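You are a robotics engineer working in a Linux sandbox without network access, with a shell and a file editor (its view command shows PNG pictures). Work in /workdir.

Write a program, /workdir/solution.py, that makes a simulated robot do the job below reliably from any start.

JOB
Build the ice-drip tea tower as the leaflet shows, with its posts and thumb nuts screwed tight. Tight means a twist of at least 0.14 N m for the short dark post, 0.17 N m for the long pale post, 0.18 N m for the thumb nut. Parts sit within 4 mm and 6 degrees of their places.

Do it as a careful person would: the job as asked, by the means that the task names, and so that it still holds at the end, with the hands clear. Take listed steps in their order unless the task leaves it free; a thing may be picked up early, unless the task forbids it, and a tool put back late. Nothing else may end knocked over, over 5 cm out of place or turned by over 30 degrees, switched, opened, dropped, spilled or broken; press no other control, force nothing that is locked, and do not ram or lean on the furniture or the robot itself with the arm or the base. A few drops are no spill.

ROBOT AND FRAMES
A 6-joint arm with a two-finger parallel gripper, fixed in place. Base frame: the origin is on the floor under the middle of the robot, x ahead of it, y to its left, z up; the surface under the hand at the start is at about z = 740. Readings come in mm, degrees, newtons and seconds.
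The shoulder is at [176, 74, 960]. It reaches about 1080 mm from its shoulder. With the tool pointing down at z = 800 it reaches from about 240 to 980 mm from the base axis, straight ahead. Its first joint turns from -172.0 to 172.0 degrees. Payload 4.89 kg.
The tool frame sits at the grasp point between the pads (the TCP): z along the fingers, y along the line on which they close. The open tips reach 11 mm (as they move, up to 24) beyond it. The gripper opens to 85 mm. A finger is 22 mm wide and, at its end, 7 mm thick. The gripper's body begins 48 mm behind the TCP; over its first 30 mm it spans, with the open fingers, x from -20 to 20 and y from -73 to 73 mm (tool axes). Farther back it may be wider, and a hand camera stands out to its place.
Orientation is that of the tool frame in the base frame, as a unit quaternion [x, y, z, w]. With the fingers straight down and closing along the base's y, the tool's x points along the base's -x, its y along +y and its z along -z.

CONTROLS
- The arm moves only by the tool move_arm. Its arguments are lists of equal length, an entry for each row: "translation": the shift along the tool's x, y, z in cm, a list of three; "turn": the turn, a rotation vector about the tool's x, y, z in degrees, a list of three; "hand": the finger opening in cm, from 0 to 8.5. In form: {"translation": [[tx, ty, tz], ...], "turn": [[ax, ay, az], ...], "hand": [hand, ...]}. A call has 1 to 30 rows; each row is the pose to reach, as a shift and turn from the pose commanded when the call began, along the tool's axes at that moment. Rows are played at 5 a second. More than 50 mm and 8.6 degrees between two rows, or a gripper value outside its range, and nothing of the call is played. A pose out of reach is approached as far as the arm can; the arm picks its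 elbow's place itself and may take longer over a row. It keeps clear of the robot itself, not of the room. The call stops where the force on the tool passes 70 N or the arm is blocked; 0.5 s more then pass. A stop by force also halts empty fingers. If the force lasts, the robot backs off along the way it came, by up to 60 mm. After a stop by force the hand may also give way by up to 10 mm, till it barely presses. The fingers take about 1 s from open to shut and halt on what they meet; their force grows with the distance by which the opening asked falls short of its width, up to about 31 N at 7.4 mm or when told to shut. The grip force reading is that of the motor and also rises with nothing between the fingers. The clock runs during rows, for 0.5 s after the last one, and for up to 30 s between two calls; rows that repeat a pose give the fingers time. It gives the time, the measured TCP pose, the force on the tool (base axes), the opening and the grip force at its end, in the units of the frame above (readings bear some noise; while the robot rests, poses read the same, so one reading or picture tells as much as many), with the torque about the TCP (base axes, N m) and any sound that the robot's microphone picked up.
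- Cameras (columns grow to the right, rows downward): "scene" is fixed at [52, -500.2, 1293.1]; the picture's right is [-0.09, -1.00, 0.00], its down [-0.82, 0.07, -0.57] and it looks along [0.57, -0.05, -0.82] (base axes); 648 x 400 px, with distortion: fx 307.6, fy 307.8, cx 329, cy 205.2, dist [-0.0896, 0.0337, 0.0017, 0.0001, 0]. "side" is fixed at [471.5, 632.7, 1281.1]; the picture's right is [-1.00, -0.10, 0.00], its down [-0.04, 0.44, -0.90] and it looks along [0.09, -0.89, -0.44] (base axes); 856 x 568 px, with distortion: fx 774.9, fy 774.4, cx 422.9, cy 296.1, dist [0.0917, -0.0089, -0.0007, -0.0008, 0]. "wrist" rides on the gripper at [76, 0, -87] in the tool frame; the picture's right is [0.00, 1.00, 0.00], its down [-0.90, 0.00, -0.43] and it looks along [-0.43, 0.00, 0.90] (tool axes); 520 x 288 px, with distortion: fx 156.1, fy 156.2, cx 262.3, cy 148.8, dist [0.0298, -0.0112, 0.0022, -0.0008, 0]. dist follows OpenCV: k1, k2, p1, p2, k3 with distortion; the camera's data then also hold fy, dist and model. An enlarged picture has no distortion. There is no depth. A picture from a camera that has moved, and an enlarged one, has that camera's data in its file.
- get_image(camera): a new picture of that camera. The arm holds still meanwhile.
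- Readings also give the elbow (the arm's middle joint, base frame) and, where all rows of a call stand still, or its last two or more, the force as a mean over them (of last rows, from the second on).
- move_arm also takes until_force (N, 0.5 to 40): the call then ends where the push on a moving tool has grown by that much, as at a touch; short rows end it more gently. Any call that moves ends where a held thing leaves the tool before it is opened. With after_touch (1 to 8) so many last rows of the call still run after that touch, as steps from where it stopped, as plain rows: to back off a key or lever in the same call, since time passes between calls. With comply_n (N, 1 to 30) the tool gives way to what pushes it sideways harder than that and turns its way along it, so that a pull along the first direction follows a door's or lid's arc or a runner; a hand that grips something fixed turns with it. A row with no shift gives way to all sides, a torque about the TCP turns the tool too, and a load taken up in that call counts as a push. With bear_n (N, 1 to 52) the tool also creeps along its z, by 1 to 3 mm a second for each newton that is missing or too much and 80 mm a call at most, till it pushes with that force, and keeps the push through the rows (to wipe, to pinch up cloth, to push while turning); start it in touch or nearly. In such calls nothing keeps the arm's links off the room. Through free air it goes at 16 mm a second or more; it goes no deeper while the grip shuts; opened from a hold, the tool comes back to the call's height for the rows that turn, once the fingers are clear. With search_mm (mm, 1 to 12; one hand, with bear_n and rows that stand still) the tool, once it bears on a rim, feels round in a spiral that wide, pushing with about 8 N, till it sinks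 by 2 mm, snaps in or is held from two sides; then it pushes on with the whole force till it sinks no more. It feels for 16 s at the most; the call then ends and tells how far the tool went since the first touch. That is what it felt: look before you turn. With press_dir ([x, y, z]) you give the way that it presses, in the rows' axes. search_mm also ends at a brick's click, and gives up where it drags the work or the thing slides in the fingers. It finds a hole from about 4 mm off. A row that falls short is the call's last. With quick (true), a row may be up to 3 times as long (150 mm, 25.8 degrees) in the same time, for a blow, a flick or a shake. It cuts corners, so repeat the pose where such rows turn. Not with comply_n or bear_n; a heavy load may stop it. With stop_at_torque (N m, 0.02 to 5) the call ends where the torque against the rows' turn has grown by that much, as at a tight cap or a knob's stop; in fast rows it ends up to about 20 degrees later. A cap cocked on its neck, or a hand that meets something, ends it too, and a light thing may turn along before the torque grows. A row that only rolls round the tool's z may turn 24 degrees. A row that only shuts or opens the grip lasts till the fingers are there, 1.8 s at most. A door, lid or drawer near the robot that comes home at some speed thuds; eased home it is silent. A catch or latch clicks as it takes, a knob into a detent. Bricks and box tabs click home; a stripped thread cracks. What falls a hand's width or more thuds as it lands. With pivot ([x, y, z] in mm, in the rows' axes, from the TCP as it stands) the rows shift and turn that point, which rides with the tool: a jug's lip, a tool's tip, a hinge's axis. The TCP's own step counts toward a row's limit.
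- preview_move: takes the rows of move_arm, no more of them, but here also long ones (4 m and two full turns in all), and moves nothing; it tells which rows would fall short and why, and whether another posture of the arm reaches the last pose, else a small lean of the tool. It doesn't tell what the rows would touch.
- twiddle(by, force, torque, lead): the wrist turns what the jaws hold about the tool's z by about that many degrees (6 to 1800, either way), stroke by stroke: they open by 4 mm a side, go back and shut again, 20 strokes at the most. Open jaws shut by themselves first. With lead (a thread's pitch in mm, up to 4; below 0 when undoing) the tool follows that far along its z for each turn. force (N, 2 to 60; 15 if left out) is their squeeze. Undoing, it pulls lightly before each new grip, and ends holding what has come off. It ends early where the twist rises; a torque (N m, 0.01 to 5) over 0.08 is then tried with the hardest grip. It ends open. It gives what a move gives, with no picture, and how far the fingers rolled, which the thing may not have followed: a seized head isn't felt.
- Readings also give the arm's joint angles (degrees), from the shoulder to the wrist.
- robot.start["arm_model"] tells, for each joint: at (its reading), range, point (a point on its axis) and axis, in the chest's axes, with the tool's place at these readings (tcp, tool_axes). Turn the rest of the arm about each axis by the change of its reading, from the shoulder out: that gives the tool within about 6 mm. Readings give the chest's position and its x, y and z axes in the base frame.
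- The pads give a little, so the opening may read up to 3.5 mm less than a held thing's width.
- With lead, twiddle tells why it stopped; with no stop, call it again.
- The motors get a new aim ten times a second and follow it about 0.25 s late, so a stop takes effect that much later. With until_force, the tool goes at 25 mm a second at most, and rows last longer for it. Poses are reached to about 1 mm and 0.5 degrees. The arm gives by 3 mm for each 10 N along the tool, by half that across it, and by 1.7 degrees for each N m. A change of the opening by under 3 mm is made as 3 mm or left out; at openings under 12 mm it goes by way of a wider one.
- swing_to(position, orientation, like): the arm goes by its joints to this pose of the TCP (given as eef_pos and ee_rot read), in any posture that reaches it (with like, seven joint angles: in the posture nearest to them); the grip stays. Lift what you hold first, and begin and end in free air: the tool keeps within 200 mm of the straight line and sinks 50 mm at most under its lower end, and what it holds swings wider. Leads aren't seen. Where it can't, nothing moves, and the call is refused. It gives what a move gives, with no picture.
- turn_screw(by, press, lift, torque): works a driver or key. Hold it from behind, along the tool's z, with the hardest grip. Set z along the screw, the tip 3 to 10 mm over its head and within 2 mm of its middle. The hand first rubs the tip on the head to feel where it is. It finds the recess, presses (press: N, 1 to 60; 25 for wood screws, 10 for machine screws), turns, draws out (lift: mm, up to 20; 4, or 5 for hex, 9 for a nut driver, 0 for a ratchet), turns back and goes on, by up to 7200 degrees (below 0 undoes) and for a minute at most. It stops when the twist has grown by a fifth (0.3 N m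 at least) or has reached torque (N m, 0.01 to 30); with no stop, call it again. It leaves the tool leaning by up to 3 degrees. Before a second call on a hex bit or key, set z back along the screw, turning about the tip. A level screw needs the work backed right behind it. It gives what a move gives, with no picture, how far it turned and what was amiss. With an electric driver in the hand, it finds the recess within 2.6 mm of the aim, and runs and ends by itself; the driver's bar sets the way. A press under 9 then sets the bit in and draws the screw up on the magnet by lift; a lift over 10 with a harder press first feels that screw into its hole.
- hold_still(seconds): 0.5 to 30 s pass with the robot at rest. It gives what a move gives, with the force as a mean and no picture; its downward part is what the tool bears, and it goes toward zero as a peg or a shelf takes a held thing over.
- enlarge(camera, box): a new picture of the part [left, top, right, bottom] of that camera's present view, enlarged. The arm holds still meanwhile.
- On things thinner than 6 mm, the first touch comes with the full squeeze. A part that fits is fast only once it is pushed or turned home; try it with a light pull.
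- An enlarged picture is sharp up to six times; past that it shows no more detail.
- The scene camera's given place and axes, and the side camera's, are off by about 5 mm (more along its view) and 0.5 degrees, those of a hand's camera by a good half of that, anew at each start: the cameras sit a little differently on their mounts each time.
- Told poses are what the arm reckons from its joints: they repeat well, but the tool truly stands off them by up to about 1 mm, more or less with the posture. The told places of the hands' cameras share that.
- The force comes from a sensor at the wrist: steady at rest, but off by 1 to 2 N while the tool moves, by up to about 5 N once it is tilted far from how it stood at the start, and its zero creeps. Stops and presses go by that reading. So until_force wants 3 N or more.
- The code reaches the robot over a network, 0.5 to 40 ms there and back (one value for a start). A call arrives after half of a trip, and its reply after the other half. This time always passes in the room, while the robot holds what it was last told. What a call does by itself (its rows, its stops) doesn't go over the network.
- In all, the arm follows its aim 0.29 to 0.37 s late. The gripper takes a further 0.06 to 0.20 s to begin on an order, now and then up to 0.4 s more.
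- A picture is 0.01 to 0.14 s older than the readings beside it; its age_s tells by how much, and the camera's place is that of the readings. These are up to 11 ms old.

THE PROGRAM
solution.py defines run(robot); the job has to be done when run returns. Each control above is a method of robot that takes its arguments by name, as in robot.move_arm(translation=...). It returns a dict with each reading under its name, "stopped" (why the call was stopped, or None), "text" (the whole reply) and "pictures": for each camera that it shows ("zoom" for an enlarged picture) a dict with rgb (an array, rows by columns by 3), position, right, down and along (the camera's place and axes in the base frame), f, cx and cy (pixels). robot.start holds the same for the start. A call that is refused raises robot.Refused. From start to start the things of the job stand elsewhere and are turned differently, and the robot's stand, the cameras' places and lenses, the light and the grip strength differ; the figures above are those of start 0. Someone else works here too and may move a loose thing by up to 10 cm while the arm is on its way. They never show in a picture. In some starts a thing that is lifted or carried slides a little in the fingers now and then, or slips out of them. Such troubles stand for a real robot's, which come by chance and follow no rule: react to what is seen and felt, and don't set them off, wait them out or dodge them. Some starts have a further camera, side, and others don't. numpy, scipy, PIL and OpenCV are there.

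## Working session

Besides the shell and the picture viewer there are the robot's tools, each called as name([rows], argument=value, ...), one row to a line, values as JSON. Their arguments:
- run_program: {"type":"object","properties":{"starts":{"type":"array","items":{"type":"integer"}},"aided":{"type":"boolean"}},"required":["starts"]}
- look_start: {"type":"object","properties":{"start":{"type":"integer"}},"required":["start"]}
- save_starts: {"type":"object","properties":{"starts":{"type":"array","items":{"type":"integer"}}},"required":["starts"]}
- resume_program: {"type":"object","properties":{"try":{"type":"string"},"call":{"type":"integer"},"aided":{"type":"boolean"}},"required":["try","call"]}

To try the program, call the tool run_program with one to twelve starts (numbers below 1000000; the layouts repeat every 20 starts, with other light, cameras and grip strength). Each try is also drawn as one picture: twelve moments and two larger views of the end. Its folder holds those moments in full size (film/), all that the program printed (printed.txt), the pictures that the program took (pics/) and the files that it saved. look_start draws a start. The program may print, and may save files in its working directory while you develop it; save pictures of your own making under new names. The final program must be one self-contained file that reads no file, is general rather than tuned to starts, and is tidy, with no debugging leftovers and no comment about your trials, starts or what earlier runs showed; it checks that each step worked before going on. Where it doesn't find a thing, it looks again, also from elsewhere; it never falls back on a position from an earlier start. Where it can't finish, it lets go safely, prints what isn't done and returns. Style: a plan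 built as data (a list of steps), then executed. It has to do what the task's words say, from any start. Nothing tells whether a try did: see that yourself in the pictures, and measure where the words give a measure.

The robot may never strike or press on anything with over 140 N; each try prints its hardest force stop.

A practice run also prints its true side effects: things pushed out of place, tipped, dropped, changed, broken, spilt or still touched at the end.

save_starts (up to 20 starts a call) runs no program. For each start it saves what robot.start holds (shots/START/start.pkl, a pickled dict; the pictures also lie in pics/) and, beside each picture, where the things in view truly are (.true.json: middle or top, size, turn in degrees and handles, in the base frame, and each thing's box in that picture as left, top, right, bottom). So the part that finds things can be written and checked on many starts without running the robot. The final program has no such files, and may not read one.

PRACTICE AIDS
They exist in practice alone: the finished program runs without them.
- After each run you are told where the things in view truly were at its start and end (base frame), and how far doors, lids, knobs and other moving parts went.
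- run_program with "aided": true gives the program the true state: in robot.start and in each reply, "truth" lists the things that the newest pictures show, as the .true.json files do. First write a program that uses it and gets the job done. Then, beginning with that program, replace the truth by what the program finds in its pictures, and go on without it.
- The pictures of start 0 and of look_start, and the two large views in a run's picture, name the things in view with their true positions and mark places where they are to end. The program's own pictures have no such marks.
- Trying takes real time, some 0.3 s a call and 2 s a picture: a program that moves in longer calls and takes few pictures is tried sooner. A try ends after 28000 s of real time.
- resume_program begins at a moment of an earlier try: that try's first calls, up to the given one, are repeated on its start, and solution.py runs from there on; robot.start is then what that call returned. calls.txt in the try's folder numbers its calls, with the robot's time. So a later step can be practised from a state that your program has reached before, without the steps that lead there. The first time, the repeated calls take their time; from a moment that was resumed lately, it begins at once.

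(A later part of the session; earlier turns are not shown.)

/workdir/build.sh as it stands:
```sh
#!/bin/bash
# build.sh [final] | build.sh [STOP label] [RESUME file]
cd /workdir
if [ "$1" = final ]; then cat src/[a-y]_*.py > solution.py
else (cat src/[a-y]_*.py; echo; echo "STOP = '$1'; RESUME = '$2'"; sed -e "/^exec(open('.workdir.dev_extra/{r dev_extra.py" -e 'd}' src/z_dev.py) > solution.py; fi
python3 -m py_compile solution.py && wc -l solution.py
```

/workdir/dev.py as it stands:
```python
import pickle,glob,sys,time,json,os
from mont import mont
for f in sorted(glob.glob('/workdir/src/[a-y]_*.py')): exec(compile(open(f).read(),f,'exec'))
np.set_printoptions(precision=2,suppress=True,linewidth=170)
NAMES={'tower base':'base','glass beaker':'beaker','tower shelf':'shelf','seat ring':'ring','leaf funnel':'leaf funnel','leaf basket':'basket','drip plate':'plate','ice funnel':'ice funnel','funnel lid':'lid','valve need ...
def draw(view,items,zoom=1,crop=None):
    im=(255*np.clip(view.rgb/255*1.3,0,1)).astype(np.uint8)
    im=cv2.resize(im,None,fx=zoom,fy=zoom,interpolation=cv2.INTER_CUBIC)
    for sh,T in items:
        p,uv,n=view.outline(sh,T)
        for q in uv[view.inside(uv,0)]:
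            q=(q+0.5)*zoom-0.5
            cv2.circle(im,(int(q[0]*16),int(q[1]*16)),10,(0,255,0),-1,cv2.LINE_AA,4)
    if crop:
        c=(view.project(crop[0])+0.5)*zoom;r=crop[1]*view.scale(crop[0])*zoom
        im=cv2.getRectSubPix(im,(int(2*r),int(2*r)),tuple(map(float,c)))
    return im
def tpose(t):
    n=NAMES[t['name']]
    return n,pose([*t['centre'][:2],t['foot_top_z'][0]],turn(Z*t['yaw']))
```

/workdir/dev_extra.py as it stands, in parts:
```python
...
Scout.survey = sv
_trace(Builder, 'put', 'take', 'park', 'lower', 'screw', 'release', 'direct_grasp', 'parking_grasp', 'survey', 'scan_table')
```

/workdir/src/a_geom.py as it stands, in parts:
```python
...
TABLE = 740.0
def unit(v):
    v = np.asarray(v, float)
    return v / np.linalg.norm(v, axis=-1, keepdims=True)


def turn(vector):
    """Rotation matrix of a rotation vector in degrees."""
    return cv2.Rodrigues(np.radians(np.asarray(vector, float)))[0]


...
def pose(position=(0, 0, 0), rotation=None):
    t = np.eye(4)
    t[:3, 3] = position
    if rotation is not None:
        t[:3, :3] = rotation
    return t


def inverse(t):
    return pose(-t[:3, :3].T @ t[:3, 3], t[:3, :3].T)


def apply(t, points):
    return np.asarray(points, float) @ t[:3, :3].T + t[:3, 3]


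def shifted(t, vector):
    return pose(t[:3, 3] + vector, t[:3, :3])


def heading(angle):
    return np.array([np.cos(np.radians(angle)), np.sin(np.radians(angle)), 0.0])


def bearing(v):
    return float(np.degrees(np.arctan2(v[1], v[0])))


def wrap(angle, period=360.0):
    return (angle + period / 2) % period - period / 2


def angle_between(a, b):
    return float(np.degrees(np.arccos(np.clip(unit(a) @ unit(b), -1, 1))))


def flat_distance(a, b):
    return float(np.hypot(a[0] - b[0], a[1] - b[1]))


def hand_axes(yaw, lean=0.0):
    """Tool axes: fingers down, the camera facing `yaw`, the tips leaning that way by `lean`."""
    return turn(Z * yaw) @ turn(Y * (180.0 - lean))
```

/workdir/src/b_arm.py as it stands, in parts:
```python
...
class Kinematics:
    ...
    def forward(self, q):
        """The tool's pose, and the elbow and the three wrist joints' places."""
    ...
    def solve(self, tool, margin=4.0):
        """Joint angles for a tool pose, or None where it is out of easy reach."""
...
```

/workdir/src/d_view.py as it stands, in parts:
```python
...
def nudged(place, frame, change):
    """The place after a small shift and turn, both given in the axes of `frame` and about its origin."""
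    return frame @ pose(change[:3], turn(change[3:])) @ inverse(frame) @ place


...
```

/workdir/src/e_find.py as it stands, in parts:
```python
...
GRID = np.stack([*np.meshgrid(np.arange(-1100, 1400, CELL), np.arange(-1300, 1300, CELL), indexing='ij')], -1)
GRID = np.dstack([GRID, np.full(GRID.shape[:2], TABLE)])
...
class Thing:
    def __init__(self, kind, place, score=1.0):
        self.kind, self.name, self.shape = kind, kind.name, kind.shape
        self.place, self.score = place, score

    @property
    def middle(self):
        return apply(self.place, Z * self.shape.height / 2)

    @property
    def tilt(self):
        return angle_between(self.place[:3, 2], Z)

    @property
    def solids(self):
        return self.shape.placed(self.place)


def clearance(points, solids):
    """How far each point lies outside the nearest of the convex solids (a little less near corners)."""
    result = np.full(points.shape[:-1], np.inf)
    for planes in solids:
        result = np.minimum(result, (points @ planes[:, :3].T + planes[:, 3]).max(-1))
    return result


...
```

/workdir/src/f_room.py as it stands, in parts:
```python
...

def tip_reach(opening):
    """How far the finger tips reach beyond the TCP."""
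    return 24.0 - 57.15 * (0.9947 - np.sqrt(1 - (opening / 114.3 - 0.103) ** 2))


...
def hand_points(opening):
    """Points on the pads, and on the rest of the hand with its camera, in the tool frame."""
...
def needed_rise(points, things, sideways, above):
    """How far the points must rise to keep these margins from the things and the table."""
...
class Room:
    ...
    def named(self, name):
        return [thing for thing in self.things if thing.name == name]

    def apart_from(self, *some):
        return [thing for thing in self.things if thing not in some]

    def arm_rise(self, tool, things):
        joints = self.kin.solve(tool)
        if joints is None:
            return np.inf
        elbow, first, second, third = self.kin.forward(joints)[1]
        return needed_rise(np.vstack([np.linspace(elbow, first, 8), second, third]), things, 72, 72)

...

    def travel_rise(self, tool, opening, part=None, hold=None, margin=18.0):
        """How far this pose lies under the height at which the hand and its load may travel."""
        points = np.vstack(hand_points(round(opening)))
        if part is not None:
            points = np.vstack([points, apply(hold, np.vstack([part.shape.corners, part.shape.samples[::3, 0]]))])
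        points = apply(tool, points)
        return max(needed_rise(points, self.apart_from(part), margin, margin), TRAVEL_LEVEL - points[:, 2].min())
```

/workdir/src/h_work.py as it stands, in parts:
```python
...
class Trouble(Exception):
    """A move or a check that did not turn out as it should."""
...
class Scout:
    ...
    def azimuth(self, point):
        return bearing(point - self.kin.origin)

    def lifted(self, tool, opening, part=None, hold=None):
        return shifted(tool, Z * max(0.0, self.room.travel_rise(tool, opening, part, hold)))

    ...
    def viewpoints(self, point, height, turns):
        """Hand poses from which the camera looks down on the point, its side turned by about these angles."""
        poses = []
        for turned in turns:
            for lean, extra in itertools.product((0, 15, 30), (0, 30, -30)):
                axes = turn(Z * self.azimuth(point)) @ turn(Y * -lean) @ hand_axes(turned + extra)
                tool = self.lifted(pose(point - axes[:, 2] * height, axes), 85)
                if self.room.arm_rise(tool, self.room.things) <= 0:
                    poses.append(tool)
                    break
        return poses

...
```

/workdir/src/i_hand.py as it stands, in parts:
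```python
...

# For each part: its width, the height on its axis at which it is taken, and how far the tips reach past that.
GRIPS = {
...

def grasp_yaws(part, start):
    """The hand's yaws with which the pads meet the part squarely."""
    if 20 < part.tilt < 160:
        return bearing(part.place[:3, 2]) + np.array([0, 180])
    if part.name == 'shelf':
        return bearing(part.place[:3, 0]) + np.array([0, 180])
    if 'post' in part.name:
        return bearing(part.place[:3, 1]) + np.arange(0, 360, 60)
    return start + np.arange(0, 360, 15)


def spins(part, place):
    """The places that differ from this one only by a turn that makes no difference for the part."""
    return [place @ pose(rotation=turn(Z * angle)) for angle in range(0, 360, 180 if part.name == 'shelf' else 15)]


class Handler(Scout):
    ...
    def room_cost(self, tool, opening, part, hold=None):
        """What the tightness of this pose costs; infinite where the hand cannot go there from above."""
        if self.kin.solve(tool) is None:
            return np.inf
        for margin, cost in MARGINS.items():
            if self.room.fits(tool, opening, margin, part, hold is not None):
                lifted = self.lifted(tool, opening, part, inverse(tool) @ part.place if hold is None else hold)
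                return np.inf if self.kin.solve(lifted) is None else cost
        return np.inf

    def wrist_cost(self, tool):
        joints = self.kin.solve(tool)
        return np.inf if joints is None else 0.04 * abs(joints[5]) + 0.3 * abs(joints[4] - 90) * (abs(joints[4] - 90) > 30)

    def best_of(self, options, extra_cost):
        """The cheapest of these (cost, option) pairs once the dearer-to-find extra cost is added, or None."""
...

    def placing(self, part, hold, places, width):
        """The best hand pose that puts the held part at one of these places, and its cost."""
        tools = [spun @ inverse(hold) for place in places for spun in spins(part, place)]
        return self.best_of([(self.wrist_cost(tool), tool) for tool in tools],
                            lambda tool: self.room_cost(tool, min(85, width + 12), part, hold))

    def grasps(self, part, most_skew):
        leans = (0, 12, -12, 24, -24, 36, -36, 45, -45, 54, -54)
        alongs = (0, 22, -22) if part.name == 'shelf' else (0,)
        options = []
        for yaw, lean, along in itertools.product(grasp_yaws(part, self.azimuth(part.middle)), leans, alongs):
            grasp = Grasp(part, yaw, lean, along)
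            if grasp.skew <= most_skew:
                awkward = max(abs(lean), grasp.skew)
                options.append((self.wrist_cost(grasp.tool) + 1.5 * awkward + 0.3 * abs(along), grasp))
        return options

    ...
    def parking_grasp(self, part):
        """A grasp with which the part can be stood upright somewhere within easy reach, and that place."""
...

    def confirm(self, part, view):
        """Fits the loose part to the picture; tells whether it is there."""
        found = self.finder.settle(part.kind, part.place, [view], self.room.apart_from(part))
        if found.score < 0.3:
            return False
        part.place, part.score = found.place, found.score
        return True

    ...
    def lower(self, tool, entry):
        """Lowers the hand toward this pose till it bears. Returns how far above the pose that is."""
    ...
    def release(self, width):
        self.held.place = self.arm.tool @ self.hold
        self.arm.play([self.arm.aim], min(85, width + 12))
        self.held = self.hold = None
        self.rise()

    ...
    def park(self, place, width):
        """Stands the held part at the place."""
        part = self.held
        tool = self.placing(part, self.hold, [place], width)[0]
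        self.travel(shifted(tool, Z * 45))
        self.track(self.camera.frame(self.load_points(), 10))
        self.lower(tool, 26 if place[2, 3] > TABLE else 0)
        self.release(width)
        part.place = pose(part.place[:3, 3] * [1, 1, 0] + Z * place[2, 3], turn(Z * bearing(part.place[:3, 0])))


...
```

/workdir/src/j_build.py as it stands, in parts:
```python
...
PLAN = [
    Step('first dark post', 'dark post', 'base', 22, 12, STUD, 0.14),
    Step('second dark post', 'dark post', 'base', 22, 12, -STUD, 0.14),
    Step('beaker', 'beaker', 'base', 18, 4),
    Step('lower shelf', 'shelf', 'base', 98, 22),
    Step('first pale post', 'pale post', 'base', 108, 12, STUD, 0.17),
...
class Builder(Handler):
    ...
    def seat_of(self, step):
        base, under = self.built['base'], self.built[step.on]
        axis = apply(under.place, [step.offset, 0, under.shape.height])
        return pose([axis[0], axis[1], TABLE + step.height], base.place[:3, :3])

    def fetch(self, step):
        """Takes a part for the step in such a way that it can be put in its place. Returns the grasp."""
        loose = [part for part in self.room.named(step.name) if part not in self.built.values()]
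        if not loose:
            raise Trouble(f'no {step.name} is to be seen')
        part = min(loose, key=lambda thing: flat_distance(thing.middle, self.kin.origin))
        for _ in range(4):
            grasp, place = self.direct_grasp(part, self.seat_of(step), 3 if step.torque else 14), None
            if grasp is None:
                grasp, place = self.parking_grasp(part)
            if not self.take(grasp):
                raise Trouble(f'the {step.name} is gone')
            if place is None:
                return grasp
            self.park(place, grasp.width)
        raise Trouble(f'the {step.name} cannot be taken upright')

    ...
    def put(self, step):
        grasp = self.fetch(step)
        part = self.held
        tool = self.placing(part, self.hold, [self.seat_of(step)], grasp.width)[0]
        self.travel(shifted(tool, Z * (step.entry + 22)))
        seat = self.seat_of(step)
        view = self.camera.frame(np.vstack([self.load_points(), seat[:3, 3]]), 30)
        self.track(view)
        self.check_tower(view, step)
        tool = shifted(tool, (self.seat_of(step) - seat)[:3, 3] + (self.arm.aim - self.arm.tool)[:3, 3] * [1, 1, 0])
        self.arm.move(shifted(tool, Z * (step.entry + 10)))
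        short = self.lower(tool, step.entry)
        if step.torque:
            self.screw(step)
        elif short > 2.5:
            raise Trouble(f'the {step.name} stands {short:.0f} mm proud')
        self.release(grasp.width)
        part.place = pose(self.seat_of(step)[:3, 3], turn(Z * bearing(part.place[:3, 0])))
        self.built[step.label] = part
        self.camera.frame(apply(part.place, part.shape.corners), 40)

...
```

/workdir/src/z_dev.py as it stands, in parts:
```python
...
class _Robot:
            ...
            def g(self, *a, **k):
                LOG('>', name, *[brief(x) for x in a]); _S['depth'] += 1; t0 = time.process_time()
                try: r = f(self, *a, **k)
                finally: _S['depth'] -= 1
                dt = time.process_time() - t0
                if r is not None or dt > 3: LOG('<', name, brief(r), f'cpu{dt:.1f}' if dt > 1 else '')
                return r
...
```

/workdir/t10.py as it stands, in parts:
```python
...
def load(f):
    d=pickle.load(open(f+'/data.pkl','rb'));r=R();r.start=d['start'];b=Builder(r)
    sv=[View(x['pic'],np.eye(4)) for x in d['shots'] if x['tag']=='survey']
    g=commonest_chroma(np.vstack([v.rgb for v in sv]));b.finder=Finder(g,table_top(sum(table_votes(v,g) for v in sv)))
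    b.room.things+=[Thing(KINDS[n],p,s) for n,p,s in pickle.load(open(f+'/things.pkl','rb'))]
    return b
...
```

View /workdir/v/a.png

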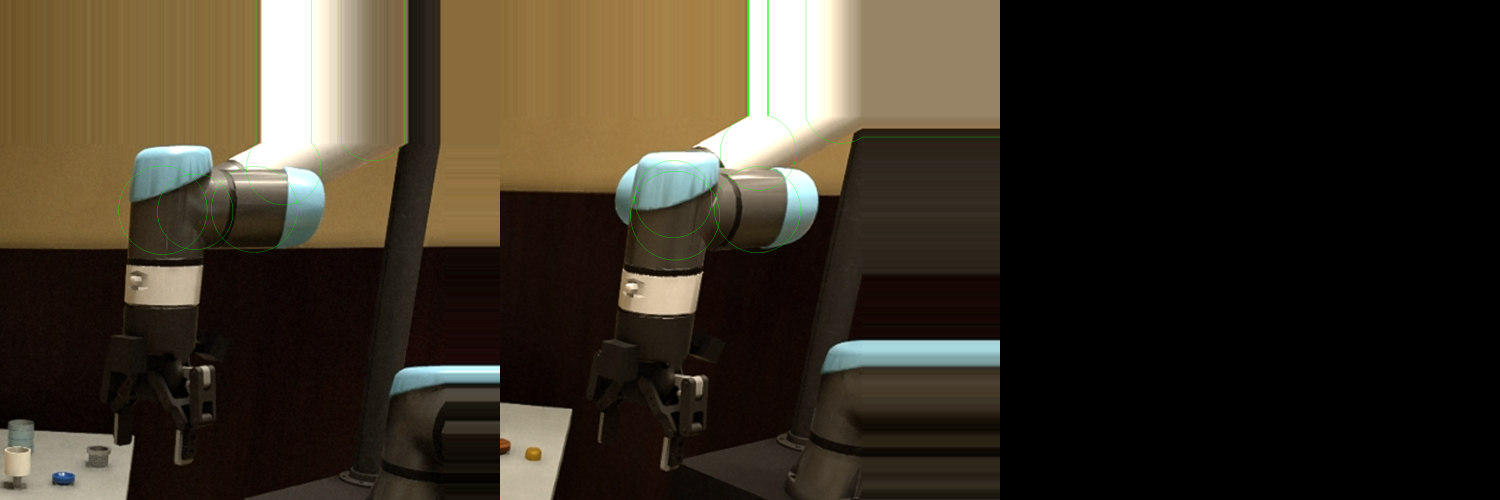

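```bash
cd /workdir; python3 - <<'E'
s=open('src/f_room.py').read()
a=s.index("    def arm_rise");b=s.index("    def travel_rise")
s=s[:a]+'''    def arm_points(self, tool):
        """Points on the underside of the forearm and the wrist, or None where the pose is out of reach."""
        joints = self.kin.solve(tool, 1.0)
        if joints is None:
            return None
        elbow, first, second, third = self.kin.forward(joints)[1]
        centres = [np.linspace(elbow, first, 12)[3:], [third - 25 * tool[:3, 2], third + 25 * tool[:3, 2]]]
        centres += [np.linspace(a - 25 * unit(b - a), b, 6) for a, b in ((first, second), (second, third))]
        return (np.vstack(centres)[:, None] + 45 * UNDERSIDE).reshape(-1, 3)

    def fits(self, tool, opening, margin, part=None, carried=False):
        """Whether the hand can come straight down to this pose at the part, keeping a margin from all else."""
        pads, body = (apply(tool, points) for points in hand_points(round(opening)))
        others, arm = self.apart_from(part), self.arm_points(tool)
        return (arm is not None and needed_rise(pads, others, min(margin, 8), 0.5) <= 0
                and needed_rise(body, others, margin, max(margin, 6)) <= 0
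                and needed_rise(arm, others, margin + 10, margin + 8) <= 0
                and (carried or part is None or needed_rise(body, [part], 2, 2) <= 0))

'''+s[b:]
s=s.replace('''        points = apply(tool, points)
        return max(''','''        points, arm = apply(tool, points), self.arm_points(tool)
        if arm is not None:
            points = np.vstack([points, arm])
        return max(''')
s=s.replace('''

def tip_reach''','''UNDERSIDE = np.array([-Z] + [unit(heading(a) - Z * drop) for a in range(0, 360, 45) for drop in (0, 1)])


def tip_reach''')
open('src/f_room.py','w').write(s)
s=open('src/h_work.py').read()
s=s.replace("if self.room.arm_rise(tool, self.room.things) <= 0:","if self.room.fits(tool, 85, 12):")
open('src/h_work.py','w').write(s)
s=open('src/i_hand.py').read()
a=s.index("# For each part: its width");b=s.index("def grasp_yaws")
s=s[:a]+'''# How a part is taken: its width; the height on its axis at which the pads meet it when it stands, and how far the
# tips reach past that; the like height when it lies; how far the hand may lean while putting it in its place.
Grip = collections.namedtuple('Grip', 'width station depth lying_station most_skew')
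GRIPS = {
    'dark post': Grip(25, 60, 14, 50, 3),
    'pale post': Grip(25, 76, 14, 58, 3),
    'nut': Grip(28, 9, 6, 7, 3),
    'shelf': Grip(54, 5, 3.7, 5, 37),
    'beaker': Grip(56, 52, 10, 40, 14),
    'ice funnel': Grip(56, 78, 10, 62, 14),
    'leaf funnel': Grip(48, 60, 9, 50, 14),
    'basket': Grip(48.6, 32, 2.7, 16, 14),
    'ring': Grip(42, 13.5, 3, 13.5, 14),
    'plate': Grip(44, 11.5, 3, 11.5, 14),
    'lid': Grip(56, 12.5, 3, 12.5, 14),
    'needle': Grip(20, 93, 7, 93, 14),
}
MARGINS = {15.0: 0, 9.0: 12, 5.0: 35, 2.5: 90}     # room around the hand, and what having so little of it costs
LEANS = (0, 12, -12, 24, -24, 36, -36, 45, -45, 54, -54)


class Grasp:
    """One way to take a part: the hand's yaw and lean, a shift along the part, and how much shallower it grips."""

    def __init__(self, part, yaw, lean, along=0.0, shallower=0.0):
        self.part, self.yaw, self.lean, self.along, self.shallower = part, yaw, lean, along, shallower
        grip = GRIPS[part.name]
        self.width, point, depth = grip.width, [along, 0, grip.station], grip.depth
        if part.lying:
            point, depth = [0, 0, grip.lying_station + along], 12 - shallower
            self.width *= 1.155 if 'post' in part.name else 1
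        point, axes, tip = apply(part.place, point), hand_axes(yaw, lean), tip_reach(self.width)
        tool = pose(point - axes @ [-5 * np.sign(lean), 0, tip - depth], axes)
        lowest = apply(tool, [[-11, 0, tip], [11, 0, tip]])[:, 2].min()
        on_flange = depth < 4 and (abs(lean) <= grip.most_skew or part.name == 'shelf')
        self.tool = shifted(tool, Z * max(0.0, (point[2] - depth if on_flange else TABLE + 2.5) - lowest))
        self.hold = inverse(self.tool) @ part.place
        self.skew = angle_between(-axes[:, 2], part.place[:3, 2])
        self.opening = min(85.0, self.width + 20)
        self.cost = None

    def renewed(self):
        """The like grasp on the part as it is placed now."""
        yaw = min(grasp_yaws(self.part, self.yaw), key=lambda other: abs(wrap(other - self.yaw)))
        grasp = Grasp(self.part, yaw, self.lean, self.along, self.shallower)
        grasp.opening = self.opening
        return grasp


'''+s[b:]
s=s.replace("    if 20 < part.tilt < 160:\n        return bearing","    if part.lying:\n        return bearing")
s=s.replace('''    return [place @ pose(rotation=turn(Z * angle)) for''','''    if abs(place[2, 2]) < 0.94:
        return [place]
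    return [place @ pose(rotation=turn(Z * angle)) for''')
s=s.replace("return np.inf if self.kin.solve(lifted) is None else cost","return np.inf if self.kin.solve(lifted, 1.0) is None else cost")
a=s.index("    def grasps(self");b=s.index("    def confirm(")
s=s[:a]+'''    def grasps(self, part):
        """All ways to take the part, each with a first estimate of its cost."""
        variants = [(0, 0)]
        if part.name == 'shelf':
            variants += [(along, 0) for along in (22, -22, 44, -44)]
        elif part.lying and part.shape.height > 60 and part.name != 'needle':
            variants += [(12, 0), (-12, 0), (12, 7)]
        options = []
        for yaw, lean, variant in itertools.product(grasp_yaws(part, self.azimuth(part.middle)), LEANS, variants):
            grasp = Grasp(part, yaw, lean, *variant)
            options.append((self.wrist_cost(grasp.tool) + abs(lean) + 0.6 * abs(variant[0]) + 3 * variant[1], grasp))
        return options

    def grasp_cost(self, grasp):
        """What the tightness around the grasp costs. Narrows the opening where that helps."""
        if grasp.cost is None:
            grasp.cost = self.room_cost(grasp.tool, grasp.opening, grasp.part)
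            narrow = min(85, grasp.width + 12)
            if grasp.cost > 8 and (cost := 8 + self.room_cost(grasp.tool, narrow, grasp.part)) < grasp.cost:
                grasp.cost, grasp.opening = cost, narrow
        return grasp.cost

    def carrying(self, options, place):
        """The best of these grasps for carrying the part to the place, and the cost of that."""
        def cost(grasp):
            here = self.grasp_cost(grasp)
            return here if here == np.inf else here + self.placing(grasp.part, grasp.hold, place, grasp.width)[1]
        return self.best_of(options, cost)

    def direct_grasp(self, part, seat):
        """The best grasp with which the part can go straight to its seat, and its cost."""
        most = GRIPS[part.name].most_skew
        return self.carrying([(cost + grasp.skew, grasp) for cost, grasp in self.grasps(part) if grasp.skew <= most], seat)

    def righting(self, options):
        """Those of the grasps with which the part can be stood upright, a steep hand costing extra."""
        return [(cost + grasp.skew + 2 * max(0, grasp.skew - 55), grasp) for cost, grasp in options if grasp.skew < 80]

    def free_spots(self, part, count=6):
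        """Spots on the table with room around them and within easy reach, the best first."""
        spots = GRID[::5, ::5][ndimage.binary_erosion(self.finder.cells, iterations=14)[::5, ::5]]
        free = np.min([clearance(spots + Z * min(thing.middle[2] - TABLE, 15 if thing.name == 'leaflet' else 999),
                                 thing.solids) - 0.2 * (thing.middle[2] - TABLE) * (thing.name != 'leaflet')
                       for thing in self.room.apart_from(part)], axis=0)
        reach = np.hypot(*(spots - self.kin.origin)[:, :2].T)
        cost = (0.1 * np.linalg.norm(spots - part.middle, axis=1) + 1.5 * np.maximum(0, 110 - free)
                + 0.5 * np.maximum(0, np.abs(reach - 600) - 130))
        chosen = []
        for i in np.argsort(cost):
            if free[i] > part.shape.radius + 20 and all(flat_distance(spots[i], spot) > 90 for spot in chosen):
                chosen.append(spots[i])
            if len(chosen) == count:
                break
        return chosen

    def standing_places(self, part):
        places = [pose(spot) for spot in self.free_spots(part)]
        if 'funnel' in part.name:
            return [rack.place @ pose([x, 0, 6]) for rack in self.room.named('rack') for x in (75, -15)] + places
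        return places

    def lying_places(self, part):
        """The part as it lies now, moved to free spots and turned so that its top points toward the robot."""
        for spot, turned in itertools.product(self.free_spots(part), (180, 130, 230, 90, 270)):
            spin = self.azimuth(spot) + turned - bearing(part.place[:3, 2])
            place = nudged(part.place, pose(part.middle), [0, 0, 0, 0, 0, spin])
            place = shifted(place, (spot - part.middle) * [1, 1, 0])
            if needed_rise(apply(place, part.shape.corners) + Z, self.room.apart_from(part), 15, 0) <= 0:
                yield place

    def supposing(self, part, place, question):
        """The question's answer if the part were at the place."""
        actual, part.place = part.place, place
        try:
            return question()
        finally:
            part.place = actual

    def next_move(self, part, seat):
        """The grasp to use now, and the place to put the part at on the way (None: straight to its seat)."""
        grasp, cost = self.direct_grasp(part, seat)
        moves = [(cost, (grasp, None))]
        options = self.grasps(part) if cost > 90 else []
        for rank, place in enumerate(self.standing_places(part) if options else ()):
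            grasp, cost = self.carrying(self.righting(options), place)
            if cost + 60 + 5 * rank < min(move[0] for move in moves):
                after = self.supposing(part, place, lambda: self.direct_grasp(part, seat)[1])
                moves.append((cost + 60 + 5 * rank + after, (grasp, place)))
        for place in self.lying_places(part) if part.lying else ():
            if min(move[0] for move in moves) < 260:
                break
            grasp, cost = self.carrying(options, place)
            if cost < np.inf:
                after = self.supposing(part, place, lambda: self.best_of(self.righting(self.grasps(part)), self.grasp_cost)[1])
                moves.append((cost + 120 + after, (grasp, place)))
        cost, move = min(moves, key=lambda move: move[0])
        if cost == np.inf:
            raise Trouble(f'the hand finds no way to take the {part.name}')
        return move

'''+s[b:]
s=s.replace('''    def placing(self, part, hold, places, width):
        """The best hand pose that puts the held part at one of these places, and its cost."""
        tools = [spun @ inverse(hold) for place in places for spun in spins(part, place)]''','''    def placing(self, part, hold, place, width):
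        """The best hand pose that puts the held part at the place, and its cost."""
        tools = [spun @ inverse(hold) for spun in spins(part, place)]''')
s=s.replace("self.placing(part, self.hold, [place], width)","self.placing(part, self.hold, place, width)")
s=s.replace('''        self.lower(tool, 26 if place[2, 3] > TABLE else 0)
        self.release(width)
        part.place = pose(part.place[:3, 3] * [1, 1, 0] + Z * place[2, 3], turn(Z * bearing(part.place[:3, 0])))
''','''        self.lower(tool, 26 if place[2, 3] > TABLE and not part.lying else 0)
        self.release(width)
        part.place = tool @ hold
''').replace('''        part = self.held
        tool = self.placing(part, self.hold, place''','''        part, hold = self.held, self.hold
        tool = self.placing(part, self.hold, place''')
open('src/i_hand.py','w').write(s)
s=open('src/e_find.py').read()
s=s.replace('''    @property
    def solids''','''    @property
    def lying(self):
        return 20 < self.tilt < 160

    @property
    def solids''')
open('src/e_find.py','w').write(s)
s=open('src/j_build.py').read()
s=s.replace('''            grasp, place = self.direct_grasp(part, self.seat_of(step), 3 if step.torque else 14), None
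            if grasp is None:
                grasp, place = self.parking_grasp(part)
''','''            grasp, place = self.next_move(part, self.seat_of(step))
''').replace("[self.seat_of(step)], grasp.width","self.seat_of(step), grasp.width")
open('src/j_build.py','w').write(s)
E
sed -i '1i import collections' src/a_geom.py; sed -i "s/'direct_grasp', 'parking_grasp'/'next_move'/" dev_extra.py
cat > t9.py <<'E'
from t10 import *
for f in sys.argv[1:]:
    b=load(f)
    b.built['base']=b.room.named('base')[0];out=[];t0=time.time()
    for step in PLAN:
        loose=[p for p in b.room.named(step.name) if p not in b.built.values()]
        if not loose: out.append(step.name+' missing');break
        part=min(loose,key=lambda t:flat_distance(t.middle,b.kin.origin));o=''
        for i in range(4):
            try: gr,pl=b.next_move(part,b.seat_of(step))
            except Trouble: o+=' NOWAY';break
            to=b.seat_of(step) if pl is None else pl
            o+=f' {"D" if pl is None else "L" if pl[2,2]<.9 else "R" if pl[2,3]>741 else "P"}{gr.lean},{gr.skew:.0f}'+(f',a{gr.along}' if gr.along else '')+f'/{gr.cost:.0f}/{b.placing(part,gr.hold,to,gr.width)[1]//10*10:.0f}'
            if pl is None:break
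            part.place=pl
        part.place=b.seat_of(step);b.built[step.label]=part
        o=o.replace(' D0,0/0/0','')
        if o: out.append(step.name[:6]+o)
    print(f[-7:],round(time.time()-t0),' | '.join(out),flush=True)
E
(python3 t9.py runs/006_start{21,25,26,30,31,32,35} >/tmp/o1 2>&1 & python3 t9.py runs/006_start{36,37,39} runs/005_start{0,6,12,15} > /tmp/o2 2>&1; wait); cat /tmp/o1 /tmp/o2
```

```text
start21 3 dark p P12,78,a-12/12/10 | dark p P-36,54/12/0 | basket D12,12/0/0 | ring D12,12/0/0 | lid P24,24/0/0
start25 9 dark p L-24,114,a-12/12/0 P-36,54/0/0 | dark p L0,90,a-12/0/0 P-36,54/0/0 | ring D0,0/0/10 | ring D-12,12/0/0
start26 6 dark p P-36,54/0/0 | dark p P-54,36,a12/20/0 | ring D0,0/0/10 | shelf D0,0/12/0 | ice fu R24,24/0/0 | lid D12,12/0/0
start30 8 dark p P36,54/0/0 | dark p P-36,54/12/0 | ring D0,0/0/10 | shelf D-12,12/0/0 | ring D-12,12/0/0 | lid D12,12/0/0
start31 8 dark p L0,90,a-12/12/0 P36,54/0/0 | dark p L0,90/0/0 P36,54/0/0 | ring D0,0/0/10 | shelf D0,0/12/0 | nut D0,0/12/0
start32 11 dark p P-36,54,a-12/12/10 | dark p P36,54/0/0 | ring D0,0/0/10 | shelf NOWAY | ice fu L-12,102,a-12/0/0 R36,54/0/0 | needle P12,12/0/0
start35 6 dark p P-36,54/0/0 | dark p L-12,102/0/0 P36,54/0/0 | leaf f R0,57,a12/12/0 | plate D12,12/0/0 | nut P-12,12/0/0 | ice fu D12,12/0/0
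start36 9 dark p P36,54/0/0 | dark p P24,66/0/0 | ring D0,0/0/10 | shelf D-12,12/0/0 | ice fu L12,102/0/0 R36,54/0/0
start37 10 dark p L0,90/12/0 P36,54/0/0 | dark p P-36,54/35/0 | ring D0,0/0/10 | leaf f L0,90/0/0 R-45,45/0/0 | shelf D0,0/12/0
start39 7 dark p P-36,54/0/0 | dark p P36,54/0/0 | ring D0,0/0/10 | nut P-12,12/0/0
_start0 8 dark p P36,54,a-12/0/0 | dark p L0,90/0/0 P-45,45,a12/0/0 | ring D0,0/0/10 | ice fu D12,12/0/0
_start6 6 dark p P-36,54/0/0 | dark p P-45,45,a12/12/0 | ring D0,0/0/10 | shelf D0,0/12/0 | ice fu R24,24/0/0 | lid D12,12/0/0
start12 10 dark p P-36,54,a-12/12/10 | dark p P36,54/0/0 | ring D0,0/0/10 | shelf NOWAY | ice fu L-12,102,a-12/0/0 R36,54/0/0 | needle P12,12/0/0
start15 6 dark p P-36,54/0/0 | dark p L-12,102/0/0 P36,54/0/0 | leaf f R0,57,a12/12/0 | plate D12,12/0/0 | nut P-12,12/0/0 | ice fu D12,12/0/0
```

```bash
cd /workdir; cat > t11.py <<'E'
from t10 import *
b=load('runs/006_start32');b.built['base']=b.room.named('base')[0]
for step in PLAN[:10]:
    part=min([p for p in b.room.named(step.name) if p not in b.built.values()],key=lambda t:flat_distance(t.middle,b.kin.origin));part.place=b.seat_of(step);b.built[step.label]=part
step=PLAN[10];part=[p for p in b.room.named(step.name) if p not in b.built.values()][0]
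def why(b,g):
    if b.kin.solve(g.tool) is None: return 'ik'
    pads,body=(apply(g.tool,p) for p in hand_points(round(g.width+12)));arm=b.room.arm_points(g.tool)
    o=[]
    for t in b.room.things:
        if t is g.part:
            if needed_rise(body,[t],2,2)>0:o.append('self')
        else:
            if needed_rise(body,[t],2.5,6)>0:o.append('b:'+t.name)
            if needed_rise(pads,[t],2.5,.5)>0:o.append('p:'+t.name)
            if needed_rise(arm,[t],12,10)>0:o.append('a:'+t.name)
    if len(o)>10:o=['table']
    if b.kin.solve(b.lifted(g.tool,g.width+12,g.part,g.hold),1) is None:o.append('liftik%.0f'%b.room.travel_rise(g.tool,g.width+12,g.part,g.hold))
    return ','.join(o) or 'OK'
print(part.middle,[(t.name,t.middle.round()) for t in b.room.things if flat_distance(t.middle,part.middle)<330])
print([(round(g.yaw),g.lean,g.along,why(b,g)) for c,g in b.grasps(part) if why(b,g)!='ik'])
E
python3 t11.py
```

```text
[ 968.15 -229.08  757.  ] [('shelf', array([ 968., -229.,  757.])), ('leaflet', array([1089., -338.,  870.])), ('dark post', array([ 703., -392.,  811.])), ('pale post', array([ 703., -392.,  905.])), ('nut', array([807., -63., 748.]))]
[(59, 12, -44, 'liftik116'), (59, 24, 0, 'a:pale post,liftik116'), (59, 24, 22, 'liftik116'), (59, 24, -22, 'a:pale post'), (59, 24, -44, 'a:pale post'), (59, 36, 0, 'a:pale post'), (59, 36, 22, 'a:pale post'), (59, 36, -22, 'a:pale post'), (59, 36, 44, 'a:pale post'), (59, 36, -44, 'a:pale post'), (59, 45, 0, 'a:pale post'), (59, 45, 22, 'a:pale post,a:pale post'), (59, 45, -22, 'a:pale post'), (59, 45, 44, 'self,a:plate,a:pale post,a:pale post'), (59, 45, -44, 'a:pale post'), (59, 54, 0, 'table'), (59, 54, 22, 'table'), (59, 54, -22, 'table'), (59, 54, 44, 'table'), (59, 54, -44, 'table'), (239, -12, -44, 'liftik116'),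 (239, -24, 0, 'a:pale post,liftik116'), (239, -24, 22, 'liftik116'), (239, -24, -22, 'a:pale post'), (239, -24, -44, 'a:pale post'), (239, -36, 0, 'a:pale post'), (239, -36, 22, 'a:pale post'), (239, -36, -22, 'a:pale post'), (239, -36, 44, 'a:pale post'), (239, -36, -44, 'a:pale post'), (239, -45, 0, 'a:pale post'), (239, -45, 22, 'a:pale post,a:pale post'), (239, -45, -22, 'a:pale post'), (239, -45, 44, 'a:plate,a:pale post,a:pale post'), (239, -45, -44, 'a:pale post'), (239, -54, 0, 'a:plate,a:pale post,a:pale post,a:basket'), (239, -54, 22, 'a:plate,a:pale post,a:pale post,a:basket,a:leaf funnel'), (239, -54, -22, 'a:pale post'), (239, -54, 44, 'a:plate,a:pale post,a:pale post,a:basket,a:leaf funnel'), (239, -54, -44, 'a:pale post')]
```

View /workdir/v/a_start32.png

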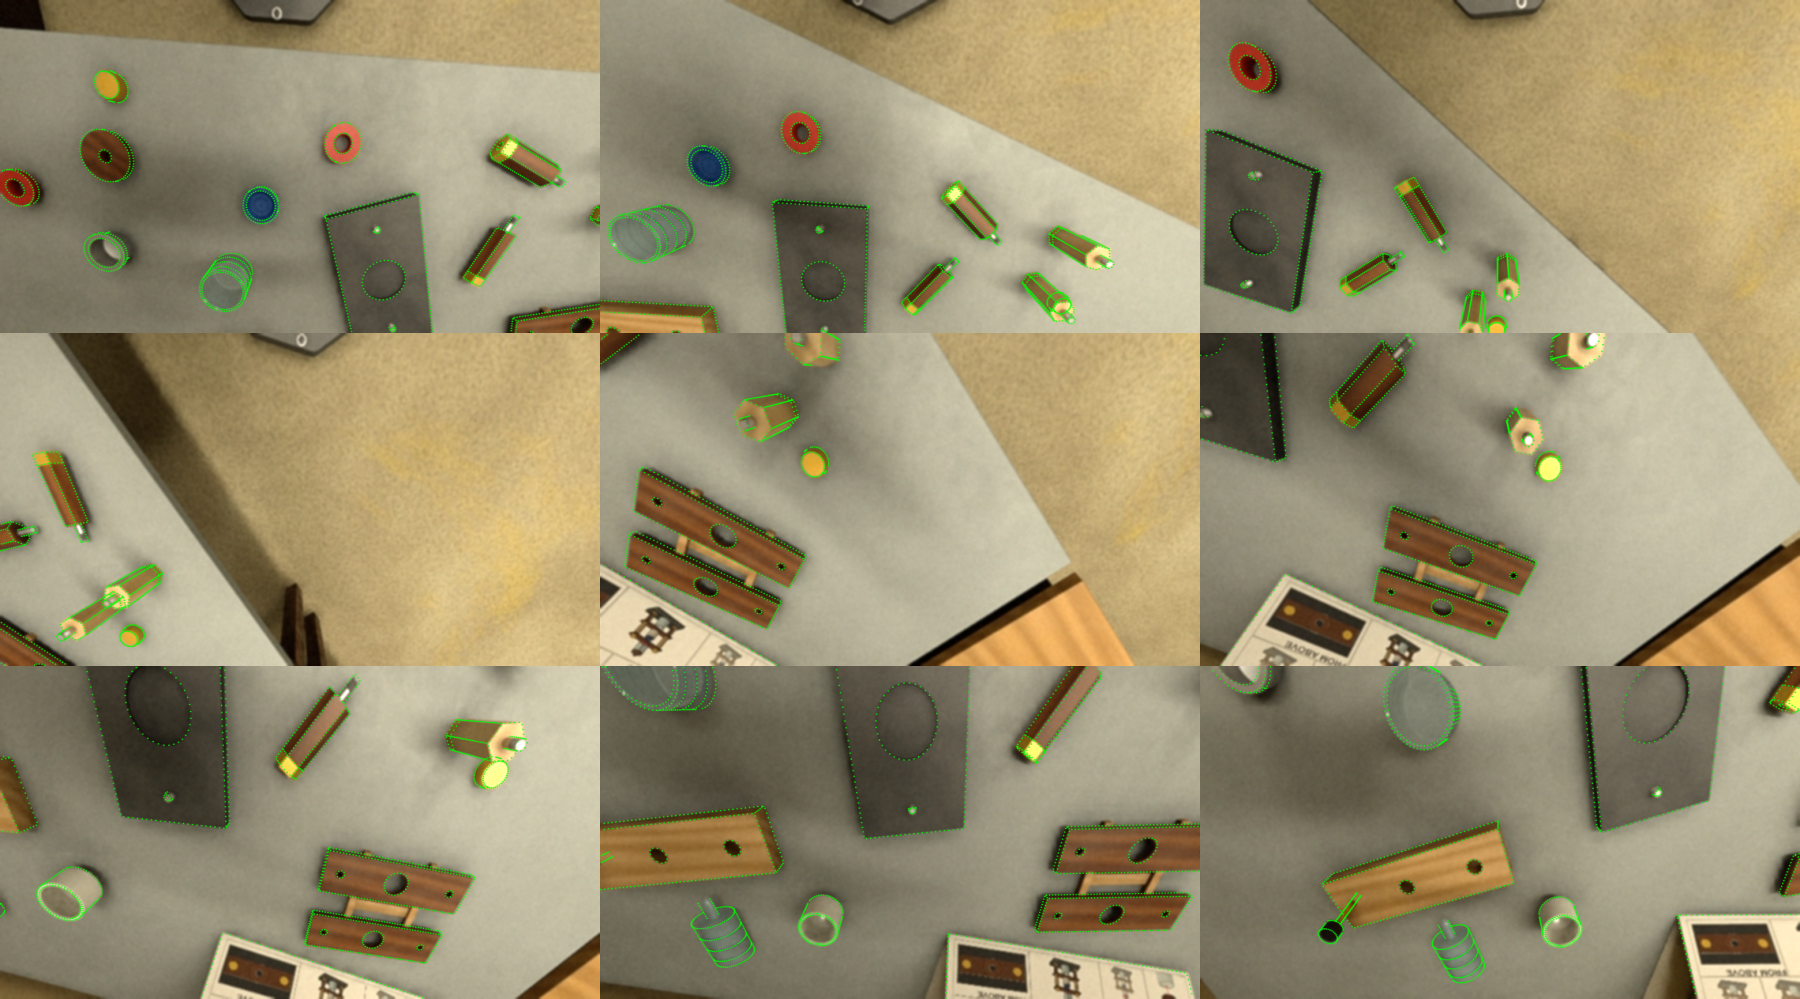

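```bash
cd /workdir; sed -i 's/part = min(loose, key=lambda thing: flat_distance/part = max(loose, key=lambda thing: flat_distance/' src/j_build.py; sed -i 's/part=min(loose/part=max(loose/' t9.py; python3 t9.py runs/006_start32; ./build.sh "second dark post"
```

```text
start32 6 dark p P-36,54/0/0 | dark p P-36,54,a-12/12/10 | shelf D-24,24,a-22/0/0 | ice fu L-12,102,a-12/0/0 R36,54/0/0 | needle P12,12/0/0
1691 solution.py
```

run_program(starts=[0,21,26,39], aided=true)

```text
start 0: the program ran to its end; ended at 213 s after 90 calls; force stops 0; side effects: none; picture: runs/007_start0/film.png
truly, at the start (base frame, mm): tower base middle [480.0, -374.0, 757.0], turned 63.0 degrees; glass beaker middle [231.0, -487.0, 773.0], turned -45.0 degrees; tower shelf middle [694.0, -218.0, 757.0], turned -148.0 degrees; seat ring middle [484.0, -181.0, 749.0], turned -31.0 degrees; tower shelf middle [742.0, -295.0, 757.0], turned -148.0 degrees; seat ring middle [166.0, -682.0, 749.0], turned -154.0 degrees; leaf funnel middle [259.0, -655.0, 776.0], turned -16.0 degrees; leaf basket middle [647.0, -560.0, 758.0], turned -21.0 degrees; drip plate middle [124.0, -512.0, 748.0], turned 129.0 degrees; ice funnel middle [593.0, -725.0, 786.0], turned -69.0 degrees; funnel lid middle [317.0, -547.0, 748.0], turned -14.0 degrees; valve needle middle [323.0, -710.0, 796.0], turned -135.0 degrees; short dark post middle [852.0, -34.0, 752.0], turned -13.0 degrees; long pale post middle [564.0, -100.0, 797.0], turned -108.0 degrees; thumb nut middle [605.0, -177.0, 748.0], turned 138.0 degrees; short dark post middle [701.0, 18.0, 752.0], turned -177.0 degrees
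truly, at the end (base frame, mm): tower base middle [480.0, -374.0, 757.0], turned 63.0 degrees; glass beaker middle [231.0, -487.0, 773.0], turned -45.0 degrees; tower shelf middle [694.0, -218.0, 757.0], turned -148.0 degrees; seat ring middle [484.0, -181.0, 749.0], turned -31.0 degrees; tower shelf middle [742.0, -295.0, 757.0], turned -148.0 degrees; seat ring middle [166.0, -682.0, 749.0], turned -154.0 degrees; leaf funnel middle [259.0, -655.0, 776.0], turned -16.0 degrees; leaf basket middle [647.0, -560.0, 758.0], turned -21.0 degrees; drip plate middle [124.0, -512.0, 748.0], turned 129.0 degrees; ice funnel middle [593.0, -725.0, 786.0], turned -69.0 degrees; funnel lid middle [317.0, -547.0, 748.0], turned -14.0 degrees; valve needle middle [323.0, -710.0, 796.0], turned -135.0 degrees; short dark post middle [514.0, -307.0, 813.0], turned -126.0 degrees; long pale post middle [564.0, -100.0, 797.0], turned -108.0 degrees; thumb nut middle [605.0, -177.0, 748.0], turned 138.0 degrees; short dark post middle [701.0, 18.0, 752.0], turned -177.0 degrees
ep)
    ~~~~~~~~~~~^^^^^^
  File "solution.py", line 1618, in g
    try: r = f(self, *a, **k)
             ~^^^^^^^^^^^^^^^
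  File "solution.py", line 1657, in put
    if STOP == step.label: raise SystemError('dev stop')
                           ^^^^^^^^^^^^^^^^^^^^^^^^^^^^^
SystemError: dev stop

built 1 t 213.0

start 21: the program ran to its end; ended at 67 s after 43 calls; force stops 0; side effects: none; picture: runs/007_start21/film.png
truly, at the start (base frame, mm): tower base middle [495.0, -450.0, 757.0], turned -124.0 degrees; glass beaker middle [158.0, -670.0, 773.0], turned -119.0 degrees; tower shelf middle [720.0, -293.0, 757.0], turned -122.0 degrees; seat ring middle [402.0, -370.0, 749.0], turned 139.0 degrees; tower shelf middle [796.0, -341.0, 757.0], turned -122.0 degrees; seat ring middle [625.0, -759.0, 749.0], turned 128.0 degrees; leaf funnel middle [623.0, -530.0, 776.0], turned 10.0 degrees; leaf basket middle [210.0, -916.0, 758.0], turned -164.0 degrees; drip plate middle [325.0, -585.0, 748.0], turned -126.0 degrees; ice funnel middle [556.0, -628.0, 786.0], turned -10.0 degrees; funnel lid middle [546.0, -852.0, 748.0], turned 132.0 degrees; valve needle middle [263.0, -819.0, 796.0], turned -136.0 degrees; short dark post middle [803.0, -70.0, 752.0], turned -142.0 degrees; long pale post middle [565.0, -300.0, 797.0], turned -121.0 degrees; thumb nut middle [525.0, -243.0, 748.0], turned 95.0 degrees; short dark post middle [641.0, -111.0, 752.0], turned 0.0 degrees
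truly, at the end (base frame, mm): tower base middle [495.0, -450.0, 757.0], turned -124.0 degrees; glass beaker middle [158.0, -670.0, 773.0], turned -119.0 degrees; tower shelf middle [720.0, -293.0, 757.0], turned -122.0 degrees; seat ring middle [402.0, -370.0, 749.0], turned 139.0 degrees; tower shelf middle [796.0, -341.0, 757.0], turned -122.0 degrees; seat ring middle [625.0, -759.0, 749.0], turned 128.0 degrees; leaf funnel middle [623.0, -530.0, 776.0], turned 10.0 degrees; leaf basket middle [210.0, -916.0, 758.0], turned -164.0 degrees; drip plate middle [325.0, -585.0, 748.0], turned -126.0 degrees; ice funnel middle [556.0, -628.0, 786.0], turned -10.0 degrees; funnel lid middle [546.0, -852.0, 748.0], turned 132.0 degrees; valve needle middle [263.0, -819.0, 796.0], turned -136.0 degrees; short dark post middle [805.0, -134.0, 752.0], turned -134.0 degrees; long pale post middle [565.0, -300.0, 797.0], turned -121.0 degrees; thumb nut middle [525.0, -243.0, 748.0], turned 95.0 degrees; short dark post middle [641.0, -111.0, 752.0], turned 0.0 degrees
^^^^^^^^^
  File "solution.py", line 1110, in expect_free
    raise Trouble(f'the arm was stopped ({stop})')
<run_path>.Trouble: the arm was stopped (stopped in row 7: the force on the tool changed by as much as was asked; the commanded pose now lies on the row's line, as far along as the tool got)

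built 0 t 67.5

start 26: the program ran to its end; ended at 178 s after 69 calls; force stops 0; side effects: none; picture: runs/007_start26/film.png
truly, at the start (base frame, mm): tower base middle [596.0, -472.0, 757.0], turned -58.0 degrees; glass beaker middle [169.0, -798.0, 773.0], turned 21.0 degrees; tower shelf middle [712.0, -302.0, 757.0], turned -137.0 degrees; seat ring middle [437.0, -554.0, 749.0], turned 167.0 degrees; tower shelf middle [774.0, -368.0, 757.0], turned -137.0 degrees; seat ring middle [517.0, -595.0, 749.0], turned -131.0 degrees; leaf funnel middle [315.0, -606.0, 776.0], turned 112.0 degrees; leaf basket middle [93.0, -633.0, 758.0], turned -172.0 degrees; drip plate middle [228.0, -577.0, 748.0], turned -104.0 degrees; ice funnel middle [419.0, -899.0, 786.0], turned -82.0 degrees; funnel lid middle [581.0, -750.0, 748.0], turned 53.0 degrees; valve needle middle [308.0, -790.0, 796.0], turned -138.0 degrees; short dark post middle [495.0, -260.0, 752.0], turned -42.0 degrees; long pale post middle [550.0, -218.0, 797.0], turned -138.0 degrees; thumb nut middle [592.0, -160.0, 748.0], turned -34.0 degrees; short dark post middle [374.0, -374.0, 752.0], turned 60.0 degrees
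truly, at the end (base frame, mm): tower base middle [596.0, -472.0, 757.0], turned -59.0 degrees; glass beaker middle [169.0, -798.0, 773.0], turned 21.0 degrees; tower shelf middle [712.0, -302.0, 757.0], turned -137.0 degrees; seat ring middle [437.0, -554.0, 749.0], turned 167.0 degrees; tower shelf middle [774.0, -368.0, 757.0], turned -137.0 degrees; seat ring middle [517.0, -595.0, 749.0], turned -131.0 degrees; leaf funnel middle [315.0, -606.0, 776.0], turned 112.0 degrees; leaf basket middle [93.0, -633.0, 758.0], turned -172.0 degrees; drip plate middle [228.0, -577.0, 748.0], turned -104.0 degrees; ice funnel middle [419.0, -899.0, 786.0], turned -82.0 degrees; funnel lid middle [581.0, -750.0, 748.0], turned 53.0 degrees; valve needle middle [308.0, -790.0, 796.0], turned -138.0 degrees; short dark post middle [557.0, -408.0, 813.0], turned 97.0 degrees; long pale post middle [550.0, -218.0, 797.0], turned -138.0 degrees; thumb nut middle [592.0, -160.0, 748.0], turned -34.0 degrees; short dark post middle [374.0, -374.0, 752.0], turned 60.0 degrees
ep)
    ~~~~~~~~~~~^^^^^^
  File "solution.py", line 1618, in g
    try: r = f(self, *a, **k)
             ~^^^^^^^^^^^^^^^
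  File "solution.py", line 1657, in put
    if STOP == step.label: raise SystemError('dev stop')
                           ^^^^^^^^^^^^^^^^^^^^^^^^^^^^^
SystemError: dev stop

built 1 t 178.1

start 39: the program ran to its end; ended at 189 s after 78 calls; force stops 0; side effects: none; picture: runs/007_start39/film.png
truly, at the start (base frame, mm): tower base middle [472.0, -366.0, 757.0], turned 58.0 degrees; glass beaker middle [430.0, -639.0, 773.0], turned 57.0 degrees; tower shelf middle [699.0, -163.0, 757.0], turned -143.0 degrees; seat ring middle [116.0, -424.0, 749.0], turned 41.0 degrees; tower shelf middle [752.0, -235.0, 757.0], turned -143.0 degrees; seat ring middle [241.0, -448.0, 749.0], turned 160.0 degrees; leaf funnel middle [659.0, -389.0, 776.0], turned 161.0 degrees; leaf basket middle [208.0, -524.0, 758.0], turned 128.0 degrees; drip plate middle [285.0, -313.0, 748.0], turned -26.0 degrees; ice funnel middle [45.0, -533.0, 786.0], turned 146.0 degrees; funnel lid middle [315.0, -750.0, 748.0], turned -166.0 degrees; valve needle middle [252.0, -639.0, 796.0], turned -135.0 degrees; short dark post middle [479.0, -118.0, 752.0], turned 179.0 degrees; long pale post middle [577.0, -32.0, 797.0], turned -172.0 degrees; thumb nut middle [392.0, -165.0, 748.0], turned 131.0 degrees; short dark post middle [368.0, -262.0, 752.0], turned -77.0 degrees
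truly, at the end (base frame, mm): tower base middle [472.0, -366.0, 757.0], turned 59.0 degrees; glass beaker middle [430.0, -639.0, 773.0], turned 57.0 degrees; tower shelf middle [699.0, -163.0, 757.0], turned -143.0 degrees; seat ring middle [116.0, -424.0, 749.0], turned 41.0 degrees; tower shelf middle [752.0, -235.0, 757.0], turned -143.0 degrees; seat ring middle [241.0, -448.0, 749.0], turned 160.0 degrees; leaf funnel middle [659.0, -389.0, 776.0], turned 161.0 degrees; leaf basket middle [208.0, -524.0, 758.0], turned 128.0 degrees; drip plate middle [285.0, -313.0, 748.0], turned -26.0 degrees; ice funnel middle [45.0, -533.0, 786.0], turned 146.0 degrees; funnel lid middle [315.0, -750.0, 748.0], turned -166.0 degrees; valve needle middle [252.0, -639.0, 796.0], turned -135.0 degrees; short dark post middle [511.0, -302.0, 813.0], turned -10.0 degrees; long pale post middle [577.0, -32.0, 797.0], turned -172.0 degrees; thumb nut middle [392.0, -165.0, 748.0], turned 131.0 degrees; short dark post middle [368.0, -262.0, 752.0], turned -77.0 degrees
ep)
    ~~~~~~~~~~~^^^^^^
  File "solution.py", line 1618, in g
    try: r = f(self, *a, **k)
             ~^^^^^^^^^^^^^^^
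  File "solution.py", line 1657, in put
    if STOP == step.label: raise SystemError('dev stop')
                           ^^^^^^^^^^^^^^^^^^^^^^^^^^^^^
SystemError: dev stop

built 1 t 189.4
```

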